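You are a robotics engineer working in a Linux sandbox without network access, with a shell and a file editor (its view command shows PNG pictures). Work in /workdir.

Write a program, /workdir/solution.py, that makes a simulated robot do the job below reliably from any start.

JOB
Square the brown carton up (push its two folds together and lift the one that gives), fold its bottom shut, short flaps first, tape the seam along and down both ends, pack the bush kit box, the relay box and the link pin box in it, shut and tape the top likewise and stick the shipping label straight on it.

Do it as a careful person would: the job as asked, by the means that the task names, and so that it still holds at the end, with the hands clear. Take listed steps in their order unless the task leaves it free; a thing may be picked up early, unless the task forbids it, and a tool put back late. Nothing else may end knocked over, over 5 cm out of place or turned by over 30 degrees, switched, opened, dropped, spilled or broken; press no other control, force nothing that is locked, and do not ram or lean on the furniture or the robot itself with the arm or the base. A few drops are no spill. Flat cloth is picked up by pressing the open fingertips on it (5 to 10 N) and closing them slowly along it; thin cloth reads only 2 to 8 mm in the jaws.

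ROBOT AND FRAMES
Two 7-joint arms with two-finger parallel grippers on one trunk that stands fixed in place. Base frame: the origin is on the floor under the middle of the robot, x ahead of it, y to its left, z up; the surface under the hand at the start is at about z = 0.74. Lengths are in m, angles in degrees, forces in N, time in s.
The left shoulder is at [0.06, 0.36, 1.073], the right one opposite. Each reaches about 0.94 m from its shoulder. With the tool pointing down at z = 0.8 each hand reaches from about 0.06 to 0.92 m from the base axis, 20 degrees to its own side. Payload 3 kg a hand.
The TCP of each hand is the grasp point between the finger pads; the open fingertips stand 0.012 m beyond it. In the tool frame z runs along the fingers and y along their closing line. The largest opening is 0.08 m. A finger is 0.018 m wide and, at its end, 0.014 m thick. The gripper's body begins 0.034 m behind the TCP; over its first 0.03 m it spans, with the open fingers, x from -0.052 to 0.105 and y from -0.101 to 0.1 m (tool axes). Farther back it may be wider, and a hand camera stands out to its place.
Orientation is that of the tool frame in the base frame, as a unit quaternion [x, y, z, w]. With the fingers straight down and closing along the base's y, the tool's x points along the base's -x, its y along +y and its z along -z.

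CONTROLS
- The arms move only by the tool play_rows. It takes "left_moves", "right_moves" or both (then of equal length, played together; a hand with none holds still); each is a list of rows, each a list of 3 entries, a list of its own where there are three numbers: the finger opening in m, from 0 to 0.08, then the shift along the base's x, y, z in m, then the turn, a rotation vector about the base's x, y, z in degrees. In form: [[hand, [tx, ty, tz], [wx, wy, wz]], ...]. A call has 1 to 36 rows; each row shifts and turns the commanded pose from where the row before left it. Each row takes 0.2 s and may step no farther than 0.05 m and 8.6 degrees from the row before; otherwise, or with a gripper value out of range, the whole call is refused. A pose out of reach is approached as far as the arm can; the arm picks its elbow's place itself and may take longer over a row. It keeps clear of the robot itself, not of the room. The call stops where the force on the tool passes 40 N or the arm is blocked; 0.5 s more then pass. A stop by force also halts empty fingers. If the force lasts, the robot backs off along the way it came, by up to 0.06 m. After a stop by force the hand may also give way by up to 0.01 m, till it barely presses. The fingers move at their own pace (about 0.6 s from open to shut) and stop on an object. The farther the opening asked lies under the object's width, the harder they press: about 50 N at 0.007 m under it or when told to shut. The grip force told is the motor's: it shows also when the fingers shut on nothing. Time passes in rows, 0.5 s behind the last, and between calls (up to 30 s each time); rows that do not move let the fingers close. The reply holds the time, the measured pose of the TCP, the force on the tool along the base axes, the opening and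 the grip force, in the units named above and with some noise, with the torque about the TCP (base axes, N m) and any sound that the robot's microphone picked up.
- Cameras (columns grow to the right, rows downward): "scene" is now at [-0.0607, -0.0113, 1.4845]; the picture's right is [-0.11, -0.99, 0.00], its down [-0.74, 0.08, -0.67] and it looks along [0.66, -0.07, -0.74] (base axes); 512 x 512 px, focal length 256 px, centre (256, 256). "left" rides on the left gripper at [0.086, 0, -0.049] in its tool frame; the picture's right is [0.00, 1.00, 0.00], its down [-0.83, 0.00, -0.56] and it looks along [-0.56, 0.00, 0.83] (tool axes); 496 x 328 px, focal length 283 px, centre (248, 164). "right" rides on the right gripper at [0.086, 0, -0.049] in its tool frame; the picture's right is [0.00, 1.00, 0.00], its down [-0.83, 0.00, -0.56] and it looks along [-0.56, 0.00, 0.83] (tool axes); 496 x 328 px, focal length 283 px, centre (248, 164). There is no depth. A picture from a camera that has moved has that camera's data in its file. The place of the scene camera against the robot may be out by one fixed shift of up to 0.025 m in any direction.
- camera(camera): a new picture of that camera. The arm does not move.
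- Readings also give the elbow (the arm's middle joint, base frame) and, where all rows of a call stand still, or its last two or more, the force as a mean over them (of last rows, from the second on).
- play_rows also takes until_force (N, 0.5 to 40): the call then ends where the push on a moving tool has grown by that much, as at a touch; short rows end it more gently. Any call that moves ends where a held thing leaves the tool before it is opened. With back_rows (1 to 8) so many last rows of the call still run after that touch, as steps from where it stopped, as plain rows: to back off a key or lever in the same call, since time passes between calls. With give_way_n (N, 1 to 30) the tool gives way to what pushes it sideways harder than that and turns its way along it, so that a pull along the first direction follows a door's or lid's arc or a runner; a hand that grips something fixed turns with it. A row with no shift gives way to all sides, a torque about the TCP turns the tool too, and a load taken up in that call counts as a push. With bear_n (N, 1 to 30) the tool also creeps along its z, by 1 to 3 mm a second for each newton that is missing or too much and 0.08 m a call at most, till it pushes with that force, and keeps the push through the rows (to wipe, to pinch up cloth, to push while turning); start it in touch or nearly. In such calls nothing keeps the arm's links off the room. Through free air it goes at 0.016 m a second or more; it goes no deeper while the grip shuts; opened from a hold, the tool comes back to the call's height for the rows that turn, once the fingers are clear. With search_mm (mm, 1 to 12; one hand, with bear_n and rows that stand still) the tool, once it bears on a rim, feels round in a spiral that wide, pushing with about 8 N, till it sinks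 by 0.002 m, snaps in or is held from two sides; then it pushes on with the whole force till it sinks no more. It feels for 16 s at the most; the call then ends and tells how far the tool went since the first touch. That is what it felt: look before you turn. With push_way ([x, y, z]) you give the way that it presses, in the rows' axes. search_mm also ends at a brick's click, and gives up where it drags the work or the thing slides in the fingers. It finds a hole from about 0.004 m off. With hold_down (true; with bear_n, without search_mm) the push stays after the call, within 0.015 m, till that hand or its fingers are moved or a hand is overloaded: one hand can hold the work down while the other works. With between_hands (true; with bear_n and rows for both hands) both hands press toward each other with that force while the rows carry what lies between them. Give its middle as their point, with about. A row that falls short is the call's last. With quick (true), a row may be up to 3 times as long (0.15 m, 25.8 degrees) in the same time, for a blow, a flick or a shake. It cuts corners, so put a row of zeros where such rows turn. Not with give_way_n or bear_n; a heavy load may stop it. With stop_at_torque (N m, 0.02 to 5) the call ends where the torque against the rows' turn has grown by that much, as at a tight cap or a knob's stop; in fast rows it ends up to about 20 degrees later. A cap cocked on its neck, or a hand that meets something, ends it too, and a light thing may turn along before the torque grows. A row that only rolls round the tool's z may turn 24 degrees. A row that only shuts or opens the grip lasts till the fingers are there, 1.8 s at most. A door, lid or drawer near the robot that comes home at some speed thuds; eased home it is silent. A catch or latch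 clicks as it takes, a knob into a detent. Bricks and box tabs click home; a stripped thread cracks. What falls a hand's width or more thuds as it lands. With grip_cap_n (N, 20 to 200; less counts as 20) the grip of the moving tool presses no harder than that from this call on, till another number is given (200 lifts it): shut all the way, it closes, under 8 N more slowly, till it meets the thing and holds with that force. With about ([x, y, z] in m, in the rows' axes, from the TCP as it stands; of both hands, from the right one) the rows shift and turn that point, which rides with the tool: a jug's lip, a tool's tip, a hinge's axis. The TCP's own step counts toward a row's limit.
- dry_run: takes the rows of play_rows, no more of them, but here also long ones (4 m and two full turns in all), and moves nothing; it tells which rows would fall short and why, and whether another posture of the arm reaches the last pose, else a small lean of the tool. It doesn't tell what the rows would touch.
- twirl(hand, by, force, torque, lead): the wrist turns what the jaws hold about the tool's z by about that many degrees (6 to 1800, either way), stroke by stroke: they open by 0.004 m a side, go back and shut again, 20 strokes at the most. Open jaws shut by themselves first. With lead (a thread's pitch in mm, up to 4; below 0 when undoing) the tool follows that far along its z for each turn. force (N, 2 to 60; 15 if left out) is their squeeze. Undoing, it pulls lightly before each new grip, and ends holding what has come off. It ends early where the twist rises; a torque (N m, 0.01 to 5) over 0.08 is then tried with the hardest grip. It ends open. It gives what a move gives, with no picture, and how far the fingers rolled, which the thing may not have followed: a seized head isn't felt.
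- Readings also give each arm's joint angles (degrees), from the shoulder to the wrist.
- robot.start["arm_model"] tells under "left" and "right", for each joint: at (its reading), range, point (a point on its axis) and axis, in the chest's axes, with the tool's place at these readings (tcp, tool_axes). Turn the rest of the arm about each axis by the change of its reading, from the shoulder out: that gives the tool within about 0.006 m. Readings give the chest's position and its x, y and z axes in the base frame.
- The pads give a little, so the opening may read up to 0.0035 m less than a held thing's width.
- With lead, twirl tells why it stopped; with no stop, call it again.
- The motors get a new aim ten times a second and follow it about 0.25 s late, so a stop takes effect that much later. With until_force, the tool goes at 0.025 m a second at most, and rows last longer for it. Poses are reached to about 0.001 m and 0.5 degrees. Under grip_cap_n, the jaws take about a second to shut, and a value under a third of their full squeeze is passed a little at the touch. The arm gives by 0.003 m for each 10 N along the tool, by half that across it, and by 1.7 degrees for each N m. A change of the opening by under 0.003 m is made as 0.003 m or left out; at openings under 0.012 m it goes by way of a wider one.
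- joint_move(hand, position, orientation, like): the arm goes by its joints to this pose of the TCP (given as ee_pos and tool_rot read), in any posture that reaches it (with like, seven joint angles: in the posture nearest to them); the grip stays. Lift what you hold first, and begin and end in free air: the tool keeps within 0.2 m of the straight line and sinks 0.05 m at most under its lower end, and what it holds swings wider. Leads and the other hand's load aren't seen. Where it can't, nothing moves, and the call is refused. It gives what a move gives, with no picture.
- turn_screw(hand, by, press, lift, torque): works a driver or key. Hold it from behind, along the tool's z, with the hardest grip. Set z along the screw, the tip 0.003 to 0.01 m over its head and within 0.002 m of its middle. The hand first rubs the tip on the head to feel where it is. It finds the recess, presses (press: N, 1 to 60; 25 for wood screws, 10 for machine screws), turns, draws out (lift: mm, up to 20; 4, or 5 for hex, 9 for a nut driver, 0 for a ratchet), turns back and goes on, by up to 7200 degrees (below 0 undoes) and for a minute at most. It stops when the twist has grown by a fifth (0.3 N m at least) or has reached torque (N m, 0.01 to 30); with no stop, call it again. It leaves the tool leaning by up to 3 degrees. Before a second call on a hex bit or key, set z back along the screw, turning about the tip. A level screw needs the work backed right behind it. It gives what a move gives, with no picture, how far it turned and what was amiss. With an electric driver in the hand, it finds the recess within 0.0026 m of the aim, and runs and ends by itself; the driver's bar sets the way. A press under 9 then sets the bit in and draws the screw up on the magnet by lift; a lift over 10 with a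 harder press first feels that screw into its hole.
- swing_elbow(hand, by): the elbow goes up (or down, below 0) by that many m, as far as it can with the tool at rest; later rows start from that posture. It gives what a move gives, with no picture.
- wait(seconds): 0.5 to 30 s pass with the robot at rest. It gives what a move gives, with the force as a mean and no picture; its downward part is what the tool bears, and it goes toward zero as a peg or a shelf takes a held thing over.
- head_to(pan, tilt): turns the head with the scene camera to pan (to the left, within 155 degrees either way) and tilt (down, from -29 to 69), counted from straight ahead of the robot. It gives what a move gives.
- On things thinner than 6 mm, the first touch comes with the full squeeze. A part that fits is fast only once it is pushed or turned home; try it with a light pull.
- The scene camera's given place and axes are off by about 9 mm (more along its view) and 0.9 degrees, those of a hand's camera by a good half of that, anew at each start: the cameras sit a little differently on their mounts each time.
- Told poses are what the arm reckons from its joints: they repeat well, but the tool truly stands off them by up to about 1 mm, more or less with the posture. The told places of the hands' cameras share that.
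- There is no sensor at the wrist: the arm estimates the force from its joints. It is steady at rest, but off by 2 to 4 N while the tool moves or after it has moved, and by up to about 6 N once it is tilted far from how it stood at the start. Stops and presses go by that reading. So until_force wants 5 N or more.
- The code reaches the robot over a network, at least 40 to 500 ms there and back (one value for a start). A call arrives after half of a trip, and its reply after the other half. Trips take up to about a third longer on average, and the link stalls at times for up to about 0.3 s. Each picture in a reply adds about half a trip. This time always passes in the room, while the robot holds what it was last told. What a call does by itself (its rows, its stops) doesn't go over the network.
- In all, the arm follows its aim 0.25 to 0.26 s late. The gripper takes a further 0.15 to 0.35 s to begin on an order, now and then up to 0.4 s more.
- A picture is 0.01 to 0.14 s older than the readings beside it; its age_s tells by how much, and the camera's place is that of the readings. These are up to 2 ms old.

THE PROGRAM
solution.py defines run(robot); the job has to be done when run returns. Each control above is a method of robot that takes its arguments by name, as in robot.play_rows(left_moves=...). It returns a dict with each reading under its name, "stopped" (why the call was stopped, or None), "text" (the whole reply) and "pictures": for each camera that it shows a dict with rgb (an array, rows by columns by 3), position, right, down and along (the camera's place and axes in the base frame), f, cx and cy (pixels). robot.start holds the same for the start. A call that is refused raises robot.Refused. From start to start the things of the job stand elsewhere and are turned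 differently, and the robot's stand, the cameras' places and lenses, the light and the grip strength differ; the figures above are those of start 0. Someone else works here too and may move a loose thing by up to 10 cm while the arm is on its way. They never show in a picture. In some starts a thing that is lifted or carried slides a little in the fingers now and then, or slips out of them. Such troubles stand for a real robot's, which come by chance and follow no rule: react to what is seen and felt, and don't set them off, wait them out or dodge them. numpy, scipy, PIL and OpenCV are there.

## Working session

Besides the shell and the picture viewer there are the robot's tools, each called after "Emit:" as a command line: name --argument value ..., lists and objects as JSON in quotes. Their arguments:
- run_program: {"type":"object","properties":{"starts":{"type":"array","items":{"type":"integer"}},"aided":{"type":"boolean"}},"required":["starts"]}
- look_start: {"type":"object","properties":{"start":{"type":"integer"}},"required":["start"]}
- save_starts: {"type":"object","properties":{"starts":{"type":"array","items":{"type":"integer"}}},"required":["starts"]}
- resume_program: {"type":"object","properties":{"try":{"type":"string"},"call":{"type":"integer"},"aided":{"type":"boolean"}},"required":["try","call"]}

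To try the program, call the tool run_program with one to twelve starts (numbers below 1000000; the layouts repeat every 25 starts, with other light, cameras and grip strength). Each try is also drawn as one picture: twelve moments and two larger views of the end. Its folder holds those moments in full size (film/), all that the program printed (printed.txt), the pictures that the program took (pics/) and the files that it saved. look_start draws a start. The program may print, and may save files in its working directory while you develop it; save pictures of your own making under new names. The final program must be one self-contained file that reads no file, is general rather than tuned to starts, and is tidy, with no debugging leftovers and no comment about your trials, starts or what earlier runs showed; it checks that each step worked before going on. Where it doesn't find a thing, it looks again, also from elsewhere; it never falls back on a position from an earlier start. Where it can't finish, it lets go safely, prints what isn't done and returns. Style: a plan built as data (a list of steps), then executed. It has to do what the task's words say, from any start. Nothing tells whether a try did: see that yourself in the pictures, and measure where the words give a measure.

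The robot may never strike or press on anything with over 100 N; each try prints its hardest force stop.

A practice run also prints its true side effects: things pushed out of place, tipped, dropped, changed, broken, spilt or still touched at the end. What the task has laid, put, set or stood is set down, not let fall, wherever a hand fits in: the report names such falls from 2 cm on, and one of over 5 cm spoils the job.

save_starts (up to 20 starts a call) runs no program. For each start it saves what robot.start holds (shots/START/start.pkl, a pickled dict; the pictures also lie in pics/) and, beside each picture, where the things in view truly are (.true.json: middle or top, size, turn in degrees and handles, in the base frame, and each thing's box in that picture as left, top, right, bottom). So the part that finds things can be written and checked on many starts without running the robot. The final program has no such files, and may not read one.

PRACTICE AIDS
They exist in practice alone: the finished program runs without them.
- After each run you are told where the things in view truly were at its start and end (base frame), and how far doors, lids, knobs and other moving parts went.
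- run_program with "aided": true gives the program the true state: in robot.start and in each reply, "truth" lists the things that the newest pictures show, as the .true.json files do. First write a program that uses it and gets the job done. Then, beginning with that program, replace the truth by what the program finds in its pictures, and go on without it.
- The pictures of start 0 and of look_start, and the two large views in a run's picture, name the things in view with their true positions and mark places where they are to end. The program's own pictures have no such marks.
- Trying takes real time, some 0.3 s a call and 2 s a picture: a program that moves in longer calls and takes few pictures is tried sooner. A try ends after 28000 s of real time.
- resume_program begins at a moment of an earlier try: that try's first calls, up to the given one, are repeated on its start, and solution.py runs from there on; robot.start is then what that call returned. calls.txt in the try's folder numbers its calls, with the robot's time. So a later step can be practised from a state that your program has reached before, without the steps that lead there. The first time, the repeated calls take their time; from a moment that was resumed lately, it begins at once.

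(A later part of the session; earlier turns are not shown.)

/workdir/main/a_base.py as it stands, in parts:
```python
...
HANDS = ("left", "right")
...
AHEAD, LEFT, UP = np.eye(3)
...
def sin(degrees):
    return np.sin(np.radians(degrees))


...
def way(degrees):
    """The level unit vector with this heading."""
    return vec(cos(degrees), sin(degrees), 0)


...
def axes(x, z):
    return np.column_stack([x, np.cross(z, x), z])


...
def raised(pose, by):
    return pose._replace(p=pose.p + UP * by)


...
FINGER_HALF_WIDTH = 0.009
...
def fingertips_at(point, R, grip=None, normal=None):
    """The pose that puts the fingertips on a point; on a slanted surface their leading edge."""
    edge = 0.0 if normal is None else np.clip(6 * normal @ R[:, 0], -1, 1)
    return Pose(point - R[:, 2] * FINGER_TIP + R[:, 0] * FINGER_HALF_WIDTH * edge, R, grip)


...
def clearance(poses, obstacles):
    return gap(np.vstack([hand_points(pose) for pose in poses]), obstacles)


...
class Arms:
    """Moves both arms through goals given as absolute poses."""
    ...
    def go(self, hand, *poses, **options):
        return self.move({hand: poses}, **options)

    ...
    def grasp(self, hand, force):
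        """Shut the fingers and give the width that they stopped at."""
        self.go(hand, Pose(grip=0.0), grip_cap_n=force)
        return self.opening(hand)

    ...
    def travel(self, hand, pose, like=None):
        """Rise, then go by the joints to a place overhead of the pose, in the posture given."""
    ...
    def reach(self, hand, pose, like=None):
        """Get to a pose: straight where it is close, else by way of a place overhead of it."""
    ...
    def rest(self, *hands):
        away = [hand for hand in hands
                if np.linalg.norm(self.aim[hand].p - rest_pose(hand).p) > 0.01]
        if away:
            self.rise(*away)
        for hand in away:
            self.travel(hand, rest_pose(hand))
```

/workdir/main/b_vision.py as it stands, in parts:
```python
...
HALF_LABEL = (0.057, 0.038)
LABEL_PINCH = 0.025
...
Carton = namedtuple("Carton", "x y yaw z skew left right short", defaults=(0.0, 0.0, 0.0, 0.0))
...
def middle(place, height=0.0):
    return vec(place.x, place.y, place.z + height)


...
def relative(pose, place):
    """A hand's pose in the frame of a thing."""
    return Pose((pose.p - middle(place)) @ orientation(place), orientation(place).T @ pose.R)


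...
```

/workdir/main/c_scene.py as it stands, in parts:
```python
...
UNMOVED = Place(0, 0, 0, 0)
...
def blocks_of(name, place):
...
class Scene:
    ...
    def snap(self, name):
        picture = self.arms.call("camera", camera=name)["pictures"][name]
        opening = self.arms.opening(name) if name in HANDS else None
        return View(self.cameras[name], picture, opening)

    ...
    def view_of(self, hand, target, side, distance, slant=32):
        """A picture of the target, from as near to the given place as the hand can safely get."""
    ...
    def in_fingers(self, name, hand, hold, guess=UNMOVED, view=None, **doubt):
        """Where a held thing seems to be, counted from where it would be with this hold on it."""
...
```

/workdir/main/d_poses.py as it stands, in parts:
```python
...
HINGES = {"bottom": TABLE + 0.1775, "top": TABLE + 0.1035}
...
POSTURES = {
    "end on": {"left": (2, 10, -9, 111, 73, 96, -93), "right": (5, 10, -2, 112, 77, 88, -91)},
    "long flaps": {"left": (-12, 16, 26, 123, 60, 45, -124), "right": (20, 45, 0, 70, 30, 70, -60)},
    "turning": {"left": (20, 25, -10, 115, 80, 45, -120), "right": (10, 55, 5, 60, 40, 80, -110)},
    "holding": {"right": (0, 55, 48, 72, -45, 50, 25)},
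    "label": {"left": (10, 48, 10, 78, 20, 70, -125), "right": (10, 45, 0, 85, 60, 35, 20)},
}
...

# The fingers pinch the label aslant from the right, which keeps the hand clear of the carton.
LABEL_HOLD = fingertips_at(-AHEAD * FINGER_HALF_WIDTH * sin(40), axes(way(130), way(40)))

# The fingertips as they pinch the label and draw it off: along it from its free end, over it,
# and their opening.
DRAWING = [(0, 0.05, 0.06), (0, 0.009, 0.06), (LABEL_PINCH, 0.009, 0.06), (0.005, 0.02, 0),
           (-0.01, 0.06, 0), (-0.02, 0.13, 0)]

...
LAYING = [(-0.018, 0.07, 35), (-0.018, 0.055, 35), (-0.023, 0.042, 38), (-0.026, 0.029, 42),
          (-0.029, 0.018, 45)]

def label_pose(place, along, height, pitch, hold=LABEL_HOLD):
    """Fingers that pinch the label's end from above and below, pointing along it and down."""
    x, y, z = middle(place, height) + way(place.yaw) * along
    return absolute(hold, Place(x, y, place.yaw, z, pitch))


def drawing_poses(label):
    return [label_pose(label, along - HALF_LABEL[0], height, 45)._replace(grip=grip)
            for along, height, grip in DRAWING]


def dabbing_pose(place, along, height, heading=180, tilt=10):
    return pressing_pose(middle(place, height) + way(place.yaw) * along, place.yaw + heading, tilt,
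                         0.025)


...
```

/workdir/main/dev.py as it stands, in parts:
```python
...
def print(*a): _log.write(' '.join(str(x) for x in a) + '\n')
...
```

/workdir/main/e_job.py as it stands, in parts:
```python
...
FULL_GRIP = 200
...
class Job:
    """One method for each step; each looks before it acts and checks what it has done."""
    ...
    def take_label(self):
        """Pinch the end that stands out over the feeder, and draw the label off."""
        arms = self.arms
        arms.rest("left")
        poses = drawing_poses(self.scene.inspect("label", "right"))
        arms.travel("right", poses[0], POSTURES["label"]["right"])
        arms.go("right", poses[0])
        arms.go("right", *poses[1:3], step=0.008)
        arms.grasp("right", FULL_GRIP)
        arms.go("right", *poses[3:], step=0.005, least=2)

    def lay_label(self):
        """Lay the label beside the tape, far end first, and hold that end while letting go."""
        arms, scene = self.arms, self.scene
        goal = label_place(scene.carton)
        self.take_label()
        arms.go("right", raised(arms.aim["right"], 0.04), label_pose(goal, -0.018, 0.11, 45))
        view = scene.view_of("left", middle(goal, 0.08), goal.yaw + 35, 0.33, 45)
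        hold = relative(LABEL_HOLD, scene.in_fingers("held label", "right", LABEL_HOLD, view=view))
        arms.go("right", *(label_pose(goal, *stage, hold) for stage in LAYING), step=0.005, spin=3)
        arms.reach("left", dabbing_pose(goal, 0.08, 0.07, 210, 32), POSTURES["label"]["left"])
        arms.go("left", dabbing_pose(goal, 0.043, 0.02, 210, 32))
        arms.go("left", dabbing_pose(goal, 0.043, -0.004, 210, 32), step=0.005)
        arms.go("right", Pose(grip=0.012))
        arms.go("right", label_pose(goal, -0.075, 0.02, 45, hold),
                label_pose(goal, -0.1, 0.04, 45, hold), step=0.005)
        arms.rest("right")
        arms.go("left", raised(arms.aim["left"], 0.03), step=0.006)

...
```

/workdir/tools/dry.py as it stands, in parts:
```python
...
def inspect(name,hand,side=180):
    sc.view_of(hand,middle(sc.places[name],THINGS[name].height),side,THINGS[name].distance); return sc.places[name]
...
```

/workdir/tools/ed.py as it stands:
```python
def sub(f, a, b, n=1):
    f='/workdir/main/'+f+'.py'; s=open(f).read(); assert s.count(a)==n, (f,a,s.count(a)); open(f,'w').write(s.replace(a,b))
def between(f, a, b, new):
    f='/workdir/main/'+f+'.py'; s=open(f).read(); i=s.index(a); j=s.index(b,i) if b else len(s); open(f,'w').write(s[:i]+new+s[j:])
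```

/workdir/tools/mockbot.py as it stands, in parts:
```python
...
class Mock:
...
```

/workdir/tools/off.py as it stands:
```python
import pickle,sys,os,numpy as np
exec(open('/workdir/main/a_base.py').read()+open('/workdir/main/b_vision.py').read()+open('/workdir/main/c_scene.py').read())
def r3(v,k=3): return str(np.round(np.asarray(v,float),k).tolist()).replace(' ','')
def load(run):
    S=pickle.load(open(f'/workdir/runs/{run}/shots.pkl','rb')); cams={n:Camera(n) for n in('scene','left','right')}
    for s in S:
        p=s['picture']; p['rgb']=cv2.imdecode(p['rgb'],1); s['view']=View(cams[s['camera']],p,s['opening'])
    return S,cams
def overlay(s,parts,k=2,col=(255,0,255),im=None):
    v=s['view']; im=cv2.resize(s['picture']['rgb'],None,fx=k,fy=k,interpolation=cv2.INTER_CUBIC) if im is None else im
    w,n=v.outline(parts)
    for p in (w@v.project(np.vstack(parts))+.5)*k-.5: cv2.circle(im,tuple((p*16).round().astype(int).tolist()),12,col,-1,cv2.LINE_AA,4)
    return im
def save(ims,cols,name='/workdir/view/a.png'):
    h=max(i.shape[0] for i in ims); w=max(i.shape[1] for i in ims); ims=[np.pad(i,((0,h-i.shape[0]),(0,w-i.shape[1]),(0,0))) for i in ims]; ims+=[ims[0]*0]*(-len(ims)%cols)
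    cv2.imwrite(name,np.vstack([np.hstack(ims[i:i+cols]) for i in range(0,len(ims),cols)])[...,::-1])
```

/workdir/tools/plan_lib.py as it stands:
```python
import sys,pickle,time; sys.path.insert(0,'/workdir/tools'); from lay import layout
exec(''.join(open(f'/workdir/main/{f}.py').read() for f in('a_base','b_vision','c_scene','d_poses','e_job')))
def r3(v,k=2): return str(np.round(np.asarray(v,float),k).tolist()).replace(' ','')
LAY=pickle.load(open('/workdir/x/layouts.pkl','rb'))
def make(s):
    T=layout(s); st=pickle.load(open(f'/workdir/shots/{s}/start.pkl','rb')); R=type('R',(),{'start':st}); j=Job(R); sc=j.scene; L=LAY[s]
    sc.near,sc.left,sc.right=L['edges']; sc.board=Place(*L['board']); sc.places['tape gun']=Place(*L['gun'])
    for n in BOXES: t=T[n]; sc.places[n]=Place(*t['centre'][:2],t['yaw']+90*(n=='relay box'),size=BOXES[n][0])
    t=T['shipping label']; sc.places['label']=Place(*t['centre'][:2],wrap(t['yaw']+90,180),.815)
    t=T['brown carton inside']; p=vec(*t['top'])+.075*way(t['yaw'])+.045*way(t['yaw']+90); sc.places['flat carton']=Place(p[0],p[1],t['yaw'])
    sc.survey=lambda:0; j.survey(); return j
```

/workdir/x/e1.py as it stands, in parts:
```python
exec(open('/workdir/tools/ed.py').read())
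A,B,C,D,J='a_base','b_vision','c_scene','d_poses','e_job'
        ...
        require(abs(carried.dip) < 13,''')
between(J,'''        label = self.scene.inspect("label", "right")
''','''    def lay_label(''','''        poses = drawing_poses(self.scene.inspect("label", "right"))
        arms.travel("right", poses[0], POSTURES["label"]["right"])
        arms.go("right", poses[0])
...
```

```bash
cd /workdir && cat > x/e2.py <<'E'
exec(open('/workdir/tools/ed.py').read())
A,B,C,D,J='a_base','b_vision','c_scene','d_poses','e_job'
between(D,'# The fingers pinch the label aslant','# The fingertips as they pinch','')
sub(D,'''def label_pose(place, along, height, pitch, hold=LABEL_HOLD):
    """Fingers that pinch the label's end from above and below, pointing along it and down."""
''','''def label_hold(label):
    """Fingers that pinch the label's end aslant from the right, to keep clear of the carton."""
    slant = np.clip(42 - 0.35 * label.yaw, 35, 53)
    return fingertips_at(-AHEAD * FINGER_HALF_WIDTH * sin(slant), axes(way(slant + 90), way(slant)))


def label_pose(place, hold, along, height, pitch):
    """The hand that holds the label's end there, pointing down along it."""
''')
sub(D,'''    return [label_pose(label, along - HALF_LABEL[0], height, 45)._replace(grip=grip)
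            for along, height, grip in DRAWING]
''','''    hold = label_hold(label)
    return [label_pose(label, hold, along - HALF_LABEL[0], height, 45)._replace(grip=grip)
            for along, height, grip in DRAWING]
''')
sub(D,'(10, 45, 0, 85, 60, 35, 20)','(10, 45, 0, 85, 115, 30, -15)')
sub(J,'''        poses = drawing_poses(self.scene.inspect("label", "right"))
''','''        label = self.scene.inspect("label", "right")
        poses = drawing_poses(label)
''')
sub(J,'''        arms.go("right", *poses[3:], step=0.005, least=2)
''','''        arms.go("right", *poses[3:], step=0.005, least=2)
        return label_hold(label)
''')
sub(J,'and draw the label off."""','and draw the label off; gives the hold."""')
between(J,'''        self.take_label()
''','''        arms.reach("left", dabbing_pose(goal, 0.08''','''        hold = self.take_label()
        arms.go("right", raised(arms.aim["right"], 0.04), label_pose(goal, hold, -0.018, 0.11, 45))
        view = scene.view_of("left", middle(goal, 0.08), goal.yaw + 35, 0.33, 45)
        hold = relative(hold, scene.in_fingers("held label", "right", hold, view=view))
        arms.go("right", *(label_pose(goal, hold, *stage) for stage in LAYING), step=0.005, spin=3)
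''')
sub(J,'''label_pose(goal, -0.075, 0.02, 45, hold),
                label_pose(goal, -0.1, 0.04, 45, hold), step''','''label_pose(goal, hold, -0.075, 0.02, 45),
                label_pose(goal, hold, -0.1, 0.04, 45), step''')
E
python x/e2.py && cat > x/lab3.py <<'E'
exec(open('/workdir/tools/plan_lib.py').read())
from mockbot import Mock
def require(c,t): pass
out=[]
for s in range(25):
    j=make(s); sc=j.scene; m=Mock(s,verbose=None); j.arms=sc.arms=Arms(m); sc.carton=Carton(*j.site[:2],25,HINGES['top'],0,90,90,90)
    sc.snap=lambda n:None; sc.inspect=lambda n,h,sc=sc:sc.places[n]; sc.in_fingers=lambda n,h,p,g=UNMOVED,view=None,**k:g
    j.arms.rest(*HANDS); m.log.clear(); j.lay_label()
    out.append('%d:%s m%d c%d'%(s,r3(j.site[:2]),min(l[0].get('right',99) for l in m.log),1e3*clearance(drawing_poses(sc.places['label']),blocks_of('carton',sc.carton))))
print(' | '.join(out))
E
python x/lab3.py; tools/B from=089_start23:25 v=25 tries=1
```

```text
0:[0.68,0.04] m30 c241 | 1:[0.68,0.04] m45 c160 | 2:[0.66,0.03] m33 c158 | 3:[0.66,0.03] m45 c197 | 4:[0.66,0.03] m45 c205 | 5:[0.66,0.03] m42 c163 | 6:[0.63,0.05] m39 c221 | 7:[0.66,0.03] m36 c179 | 8:[0.63,-0.02] m38 c205 | 9:[0.64,0.02] m42 c347 | 10:[0.66,0.03] m41 c155 | 11:[0.66,0.03] m35 c125 | 12:[0.66,0.05] m42 c215 | 13:[0.66,0.03] m45 c133 | 14:[0.65,0.04] m43 c190 | 15:[0.66,0.03] m45 c124 | 16:[0.66,0.03] m41 c139 | 17:[0.63,0.01] m40 c167 | 18:[0.64,0.1] m39 c183 | 19:[0.64,0.03] m39 c128 | 20:[0.66,0.04] m16 c39 | 21:[0.66,-0.0] m43 c232 | 22:[0.65,0.03] m41 c188 | 23:[0.63,-0.03] m28 c39 | 24:[0.66,0.03] m24 c55
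resume 089_start23 call 469 | calls.txt: 571 1164.3 s camera
```

Emit:
resume_program --try "089_start23" --call 469 --aided true

```text
start 23: the program ran to its end; ended at 1092 s after 40 calls; force stops 1, the hardest at 40 N; side effects: none; picture: runs/091_start23/film.png
truly, at the start (base frame, m): bush kit box middle [0.697, -0.281, 0.758], turned 156.0 degrees; brown carton inside top [0.686, 0.116, 0.818], turned -111.0 degrees; relay box middle [0.559, 0.2, 0.758], turned 109.0 degrees; link pin box middle [0.649, 0.275, 0.755], turned 1.0 degrees; shipping label middle [0.825, -0.205, 0.815], turned -113.0 degrees; brown carton right wall middle [0.662, -0.073, 0.744], turned to 2.0 degrees (shut 90.0, open 0.0); brown carton right bottom flap middle [0.583, -0.043, 0.744], turned to -0.0 degrees (shut 90.0, open 0.0); brown carton back wall middle [0.675, -0.04, 0.751], turned to 178.0 degrees (shut 90.0, open 0.0); brown carton back bottom flap middle [0.591, -0.009, 0.751], turned to 0.0 degrees (shut 90.0, open 0.0); brown carton right top flap middle [0.742, -0.103, 0.744], turned to -0.0 degrees (shut 90.0, open 0.0); brown carton back top flap middle [0.758, -0.071, 0.751], turned to 0.0 degrees (shut 90.0, open 0.0); label feeder middle [0.849, -0.216, 0.777], turned -113.0 degrees; brown carton left bottom flap middle [0.66, 0.163, 0.748], turned to 0.0 degrees (shut 90.0, open 0.0); brown carton front bottom flap middle [0.644, 0.132, 0.742], turned to 0.0 degrees (shut 90.0, open 0.0); brown carton left wall middle [0.74, 0.133, 0.748], turned to 2.0 degrees (shut 90.0, open 0.0)
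truly, at the end (base frame, m): brown carton middle [0.66, -0.109, 0.792], turned -155.0 degrees; shipping label middle [0.61, -0.009, 0.845], turned -65.0 degrees; red tape gun middle [0.727, 0.461, 0.769], turned 3.0 degrees
truly, parts that move: brown carton right wall turns from 90 (shut) to 0 (open) degrees: 2 at the start, 2 to 135 on the way, 90.9 at the end; brown carton right bottom flap turns from 90 (shut) to 0 (open) degrees: -0 at the start, -0 to 92.6 on the way, 89.7 at the end; brown carton back wall turns from 90 (shut) to 0 (open) degrees: 178 at the start, 45 to 178 on the way, 89.1 at the end; brown carton back bottom flap turns from 90 (shut) to 0 (open) degrees: 0 at the start, -0.5 to 90.3 on the way, 90 at the end; brown carton right top flap turns from 90 (shut) to 0 (open) degrees: -0 at the start, -0 to 93.4 on the way, 89.9 at the end; brown carton back top flap turns from 90 (shut) to 0 (open) degrees: 0 at the start, -46 to 90.3 on the way, 90.2 at the end; brown carton left bottom flap turns from 90 (shut) to 0 (open) degrees: 0 at the start, 0 to 94.5 on the way, 89.7 at the end; brown carton front bottom flap turns from 90 (shut) to 0 (open) degrees: 0 at the start, -0.2 to 90.3 on the way, 90 at the end
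```

```bash
cd /workdir && cut -c1-130 runs/091_start23/log.txt | sed -n 1,24p; tail -9 runs/091_start23/log.txt | cut -c1-130
```

```text
[25] lay the label on the top #469 t987 real 0
   #470 play r [0.449,-0.166,1.054] F[0,1,-1] g0.080 q[21,-26,4,153,14,37,-30]
   #471 join r [0.783,-0.204,1.052] F[-1,-1,0] g0.080 q[10,38,4,66,-2,76,13]
   #472 play r [0.784,-0.204,0.97] F[-1,0,1] g0.080 q[10,41,4,74,-2,66,13]
   label #473 [106,-271,-30] -48 0 [0.814, 0.816]
   fit label [0.825,-0.204] -23.4 q1.00 
   #474 play r [0.783,-0.204,1.051] F[0,0,-1] g0.080 q[10,38,4,66,-2,76,13]
   #475 join r [0.76,-0.185,1.112] F[0,2,1] g0.080 q[10,15,7,106,98,17,19]
   #476 play r [0.76,-0.185,0.876] F[0,1,2] g0.060 q[12,37,0,103,134,29,-22]
   #477 play r [0.782,-0.196,0.834] F[-1,1,1] g0.060 q[12,44,0,97,133,31,-21]
   #478 play r [0.784,-0.197,0.841] F[-2,-2,12] g0.001 q[12,44,-1,97,133,31,-22]
   #479 play r [0.742,-0.177,0.955] F[0,1,0] g0.000 q[12,26,2,109,128,24,-15]
   #480 play r [0.591,-0.026,0.964] F[2,0,-1] g0.000 q[13,18,10,121,89,50,-5]
   #481 join l [0.681,0.114,1.129] F[0,1,0] g0.080 q[10,22,10,80,9,80,-102]
   #482 play l [0.681,0.114,1.129] F[0,1,0] g0.080 q[10,22,10,80,9,80,-102]
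   label #483 [7,-1,74] 1 55 [0.873, 0.963]
   held held label [12.9,-1.1,1.3] [0.9,-1.5] q0.85
   #484 play r [0.573,-0.034,0.884] F[0,1,13] g0.000 q[13,25,10,123,94,48,-13]
   #485 play l [0.685,0.028,0.93] F[2,1,1] g0.025 q[10,43,15,80,23,68,-114]
   #486 play l [0.651,0.012,0.88] F[0,0,0] g0.025 q[10,42,16,89,24,59,-115]
   #487 play l [0.651,0.012,0.86] F[-5,3,12] g0.025 q[10,44,17,88,24,58,-116]
   #488 play r [0.572,-0.035,0.883] F[1,-1,2] g0.012 q[13,25,10,123,94,48,-13]
   #489 play r [0.508,-0.064,0.903] F[1,0,0] g0.012 q[11,14,10,137,97,50,-18]
   #490 play r [0.508,-0.064,1.11] F[-1,0,0] g0.012 q[11,-11,10,137,80,55,13]
   #492 play l [0.652,0.012,0.885] F[0,0,-3] g0.025 q[10,42,17,88,24,60,-115]
[26] press the label down #492 t1044 real 93
   label #496 [-4,-1,0] -0 0 [0.844, 0.845]
   fit label [0.61,-0.01] 24.9 q1.00 
   label #507 [-4,-1,0] -0 0 [0.844, 0.845]
   fit label [0.61,-0.01] 24.9 q1.00 
[27] draw the hands clear #507 t1089 real 128
DONE
end #509 t1092 real 130
```

```bash
cd /workdir && cat > x/e3.py <<'E'
exec(open('/workdir/tools/ed.py').read())
sub('d_poses','''DRAWING = [(0, 0.05, 0.06), (0, 0.009, 0.06), (LABEL_PINCH, 0.009, 0.06), (0.005, 0.02, 0),
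           (-0.01, 0.06, 0), (-0.02, 0.13, 0)]''','''DRAWING = [(0, 0.05, 0.06), (0, 0.012, 0.06), (0.027, 0.012, 0.06), (0.012, 0.028, 0),
           (-0.01, 0.06, 0), (-0.02, 0.13, 0)]''')
E
python x/e3.py; cat > x/exl.py <<'E'
def take_label(self):
    arms = self.arms; arms.rest("left"); label = self.scene.inspect("label", "right"); poses = drawing_poses(label)
    arms.travel("right", poses[0], POSTURES["label"]["right"]); arms.go("right", poses[0]); arms.go("right", *poses[1:3], step=0.008)
    arms.grasp("right", FULL_GRIP); self.scene.snap('right')
    for p, q in zip(poses[2:], poses[3:]):
        for k in (.33, .67, 1):
            arms.go("right", q._replace(p=p.p + (q.p - p.p) * k), step=0.005, least=2); self.scene.snap('right')
    return label_hold(label)
Job.take_label = take_label
E
tools/B from=089_start21:25 v=25 tries=1 last=25 extra=x/exl.py
```

```text
resume 089_start21 call 579 | calls.txt: 638 1238.1 s joint_move
```

Emit:
resume_program --try "089_start21" --call 579 --aided true

```text
start 21: the program ran to its end; ended at 1145 s after 32 calls; force stops 1, the hardest at 43 N; side effects: parcel label is still touched; picture: runs/092_start21/film.png
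truly, at the start (base frame, m): brown carton middle [0.725, -0.025, 0.742], turned -90.0 degrees; bush kit box middle [0.658, -0.359, 0.758], turned 92.0 degrees; brown carton inside top [0.68, -0.025, 0.818], turned -90.0 degrees; relay box middle [0.64, 0.15, 0.758], turned -98.0 degrees; link pin box middle [0.78, 0.118, 0.755], turned -167.0 degrees; shipping label middle [0.795, -0.39, 0.815], turned -90.0 degrees; brown carton back bottom flap middle [0.636, -0.175, 0.751], turned to 0.0 degrees (shut 90.0, open 0.0); red tape gun middle [0.744, 0.269, 0.769], turned 10.0 degrees; brown carton back wall middle [0.725, -0.175, 0.751], turned to 178.0 degrees (shut 90.0, open 0.0); brown carton left bottom flap middle [0.64, 0.01, 0.748], turned to 0.0 degrees (shut 90.0, open 0.0); brown carton left wall middle [0.725, 0.01, 0.748], turned to 2.0 degrees (shut 90.0, open 0.0); brown carton front bottom flap middle [0.636, -0.025, 0.742], turned to 0.0 degrees (shut 90.0, open 0.0); brown carton back top flap middle [0.814, -0.175, 0.751], turned to 0.0 degrees (shut 90.0, open 0.0); brown carton left top flap middle [0.81, 0.01, 0.748], turned to 0.0 degrees (shut 90.0, open 0.0); label feeder middle [0.821, -0.39, 0.777], turned -90.0 degrees; brown carton front top flap middle [0.814, -0.025, 0.742], turned to 0.0 degrees (shut 90.0, open 0.0)
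truly, at the end (base frame, m): brown carton middle [0.79, 0.119, 0.793], turned -18.0 degrees; bush kit box middle [0.772, 0.059, 0.762], turned 72.0 degrees; brown carton inside top [0.767, 0.046, 0.748], turned -18.0 degrees; relay box middle [0.752, -0.005, 0.761], turned 162.0 degrees; link pin box middle [0.755, 0.016, 0.795], turned -108.0 degrees; shipping label middle [0.637, 0.021, 0.912], turned -66.0 degrees; brown carton left top flap middle [0.683, 0.072, 0.868], turned to 40.9 degrees (shut 90.0, open 0.0); brown carton back top flap middle [0.737, -0.044, 0.877], turned to -28.2 degrees (shut 90.0, open 0.0); brown carton left wall middle [0.66, 0.08, 0.793], turned to 90.6 degrees (shut 90.0, open 0.0); brown carton back wall middle [0.742, -0.027, 0.792], turned to 89.4 degrees (shut 90.0, open 0.0); brown carton front top flap middle [0.794, 0.132, 0.879], turned to -20.1 degrees (shut 90.0, open 0.0); brown carton left bottom flap middle [0.696, 0.068, 0.746], turned to 89.7 degrees (shut 90.0, open 0.0); brown carton right top flap middle [0.837, 0.024, 0.847], turned to 78.2 degrees (shut 90.0, open 0.0); brown carton back bottom flap middle [0.754, 0.01, 0.742], turned to 89.8 degrees (shut 90.0, open 0.0); brown carton front bottom flap middle [0.779, 0.083, 0.742], turned to 89.8 degrees (shut 90.0, open 0.0); brown carton right wall middle [0.873, 0.012, 0.793], turned to 90.6 degrees (shut 90.0, open 0.0)
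truly, parts that move: brown carton back bottom flap turns from 90 (shut) to 0 (open) degrees: 0 at the start, -0.4 to 90.3 on the way, 89.8 at the end; brown carton back wall turns from 90 (shut) to 0 (open) degrees: 178 at the start, 45 to 178 on the way, 89.4 at the end; brown carton left bottom flap turns from 90 (shut) to 0 (open) degrees: 0 at the start, 0 to 94.1 on the way, 89.7 at the end; brown carton left wall turns from 90 (shut) to 0 (open) degrees: 2 at the start, 2 to 135 on the way, 90.6 at the end; brown carton front bottom flap turns from 90 (shut) to 0 (open) degrees: 0 at the start, 0 to 90.3 on the way, 89.8 at the end; brown carton back top flap turns from 90 (shut) to 0 (open) degrees: 0 at the start, -81.2 to 3.5 on the way, -28.2 at the end; brown carton left top flap turns from 90 (shut) to 0 (open) degrees: 0 at the start, -1.4 to 88 on the way, 40.9 at the end; brown carton front top flap turns from 90 (shut) to 0 (open) degrees: 0 at the start, -46 to 2.3 on the way, -20.1 at the end
```

```bash
cd /workdir && cut -c1-130 runs/092_start21/log.txt | grep -v '^   label' | sed -n 4,26p;  python - <<'E'
exec(open('/workdir/tools/off.py').read())
S=pickle.load(open('/workdir/runs/092_start21/shots.pkl','rb')); A=[s for s in S if s['camera']=='right'][1:]
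for s in A:
    t=s['truth'].get('shipping label'); print(s['n'],t and (t['centre'],t['tilt'],t['foot_top_z']))
save([cv2.imdecode(s['picture']['rgb'],1)[100:,60:440] for s in A[:8]],4)
E
```

```text
   #582 play r [0.751,-0.39,0.97] F[1,1,-2] g0.080 q[1,31,-4,90,2,59,-4]
   fit label [0.793,-0.39] -0.6 q1.00 
   #584 play r [0.752,-0.39,1.052] F[3,1,-2] g0.080 q[1,27,-4,84,2,69,-4]
   #585 join r [0.725,-0.397,1.108] F[-2,2,-3] g0.080 q[-5,11,-8,111,73,55,16]
   #586 play r [0.725,-0.397,0.876] F[-2,2,-2] g0.061 q[-7,33,-6,110,91,52,-11]
   #587 play r [0.751,-0.397,0.837] F[0,0,-4] g0.061 q[-7,41,-5,102,92,51,-12]
   #588 play r [0.754,-0.396,0.842] F[4,3,4] g0.000 q[-7,41,-5,102,93,52,-13]
   #590 play r [0.747,-0.397,0.843] F[2,1,-1] g0.000 q[-7,40,-5,104,93,52,-12]
   #592 play r [0.742,-0.397,0.847] F[1,0,-4] g0.000 q[-7,38,-5,105,92,52,-12]
   #594 play r [0.737,-0.398,0.853] F[1,-1,-4] g0.000 q[-7,37,-5,107,92,52,-12]
   #596 play r [0.73,-0.397,0.864] F[0,1,-4] g0.000 q[-7,35,-5,109,92,52,-12]
   #598 play r [0.722,-0.397,0.874] F[-1,0,-4] g0.000 q[-7,33,-5,111,92,52,-12]
   #600 play r [0.714,-0.398,0.884] F[0,1,-3] g0.000 q[-7,31,-5,113,91,52,-12]
   #602 play r [0.712,-0.398,0.908] F[0,0,-3] g0.000 q[-7,27,-6,114,90,52,-9]
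   #604 play r [0.708,-0.398,0.932] F[1,0,-4] g0.000 q[-7,24,-6,116,88,52,-7]
   #606 play r [0.705,-0.398,0.954] F[0,1,-2] g0.000 q[-7,21,-6,117,86,52,-5]
   #608 play r [0.623,0.013,0.964] F[1,0,-4] g0.000 q[16,22,13,114,91,36,-2]
   #609 join l [0.716,0.152,1.13] F[0,-2,-1] g0.080 q[9,28,7,71,9,85,-106]
   #610 play l [0.716,0.153,1.13] F[0,-2,0] g0.080 q[9,28,7,71,9,85,-106]
   held held label [-17.4,-5.4,0.3] [-3.9,0.1] q0.26
   TROUBLE #611 the held label does not sit in the fingers as it should @ lay_label:1930,in_fingers:971
end #611 t1145 real 58
589 ([0.798, -0.391, 0.841], 46, [0.815, 0.868])
591 ([0.796, -0.391, 0.834], 31, [0.815, 0.852])
593 ([0.795, -0.391, 0.831], 6, [0.815, 0.846])
595 ([0.789, -0.392, 0.833], 14, [0.815, 0.852])
597 ([0.781, -0.391, 0.839], 23, [0.815, 0.862])
599 ([0.772, -0.391, 0.844], 30, [0.815, 0.873])
601 ([0.762, -0.392, 0.849], 37, [0.815, 0.883])
603 ([0.748, -0.391, 0.861], 55, [0.816, 0.907])
605 ([0.744, -0.392, 0.885], 55, [0.84, 0.93])
607 ([0.741, -0.391, 0.908], 55, [0.863, 0.953])
```

View /workdir/view/a.png

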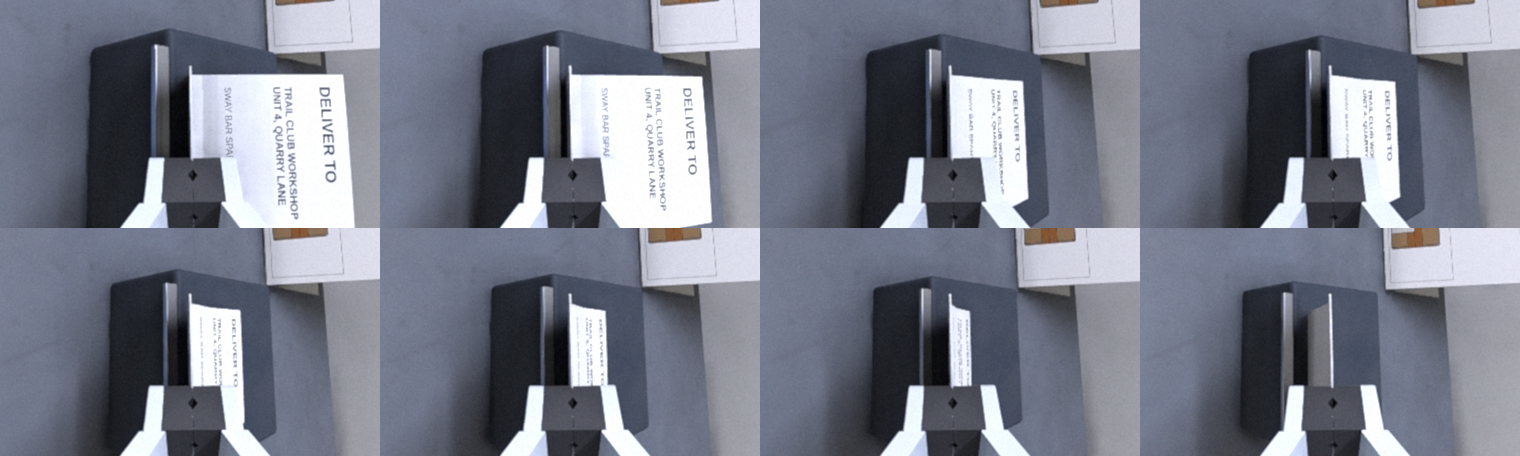

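```bash
cd /workdir && sed -i 's/DRAWING = \[(0, 0.05, 0.06), (0, 0.012, 0.06), (0.027, 0.012, 0.06), (0.012, 0.028, 0),/DRAWING = [(0, 0.05, 0.06), (0, 0.011, 0.06), (0.028, 0.011, 0.06), (0.012, 0.028, 0),/' main/d_poses.py && grep -n -A1 '^DRAWING' main/d_poses.py && tools/B tries=8
```

```text
150:DRAWING = [(0, 0.05, 0.06), (0, 0.011, 0.06), (0.028, 0.011, 0.06), (0.012, 0.028, 0),
151-           (-0.01, 0.06, 0), (-0.02, 0.13, 0)]
```

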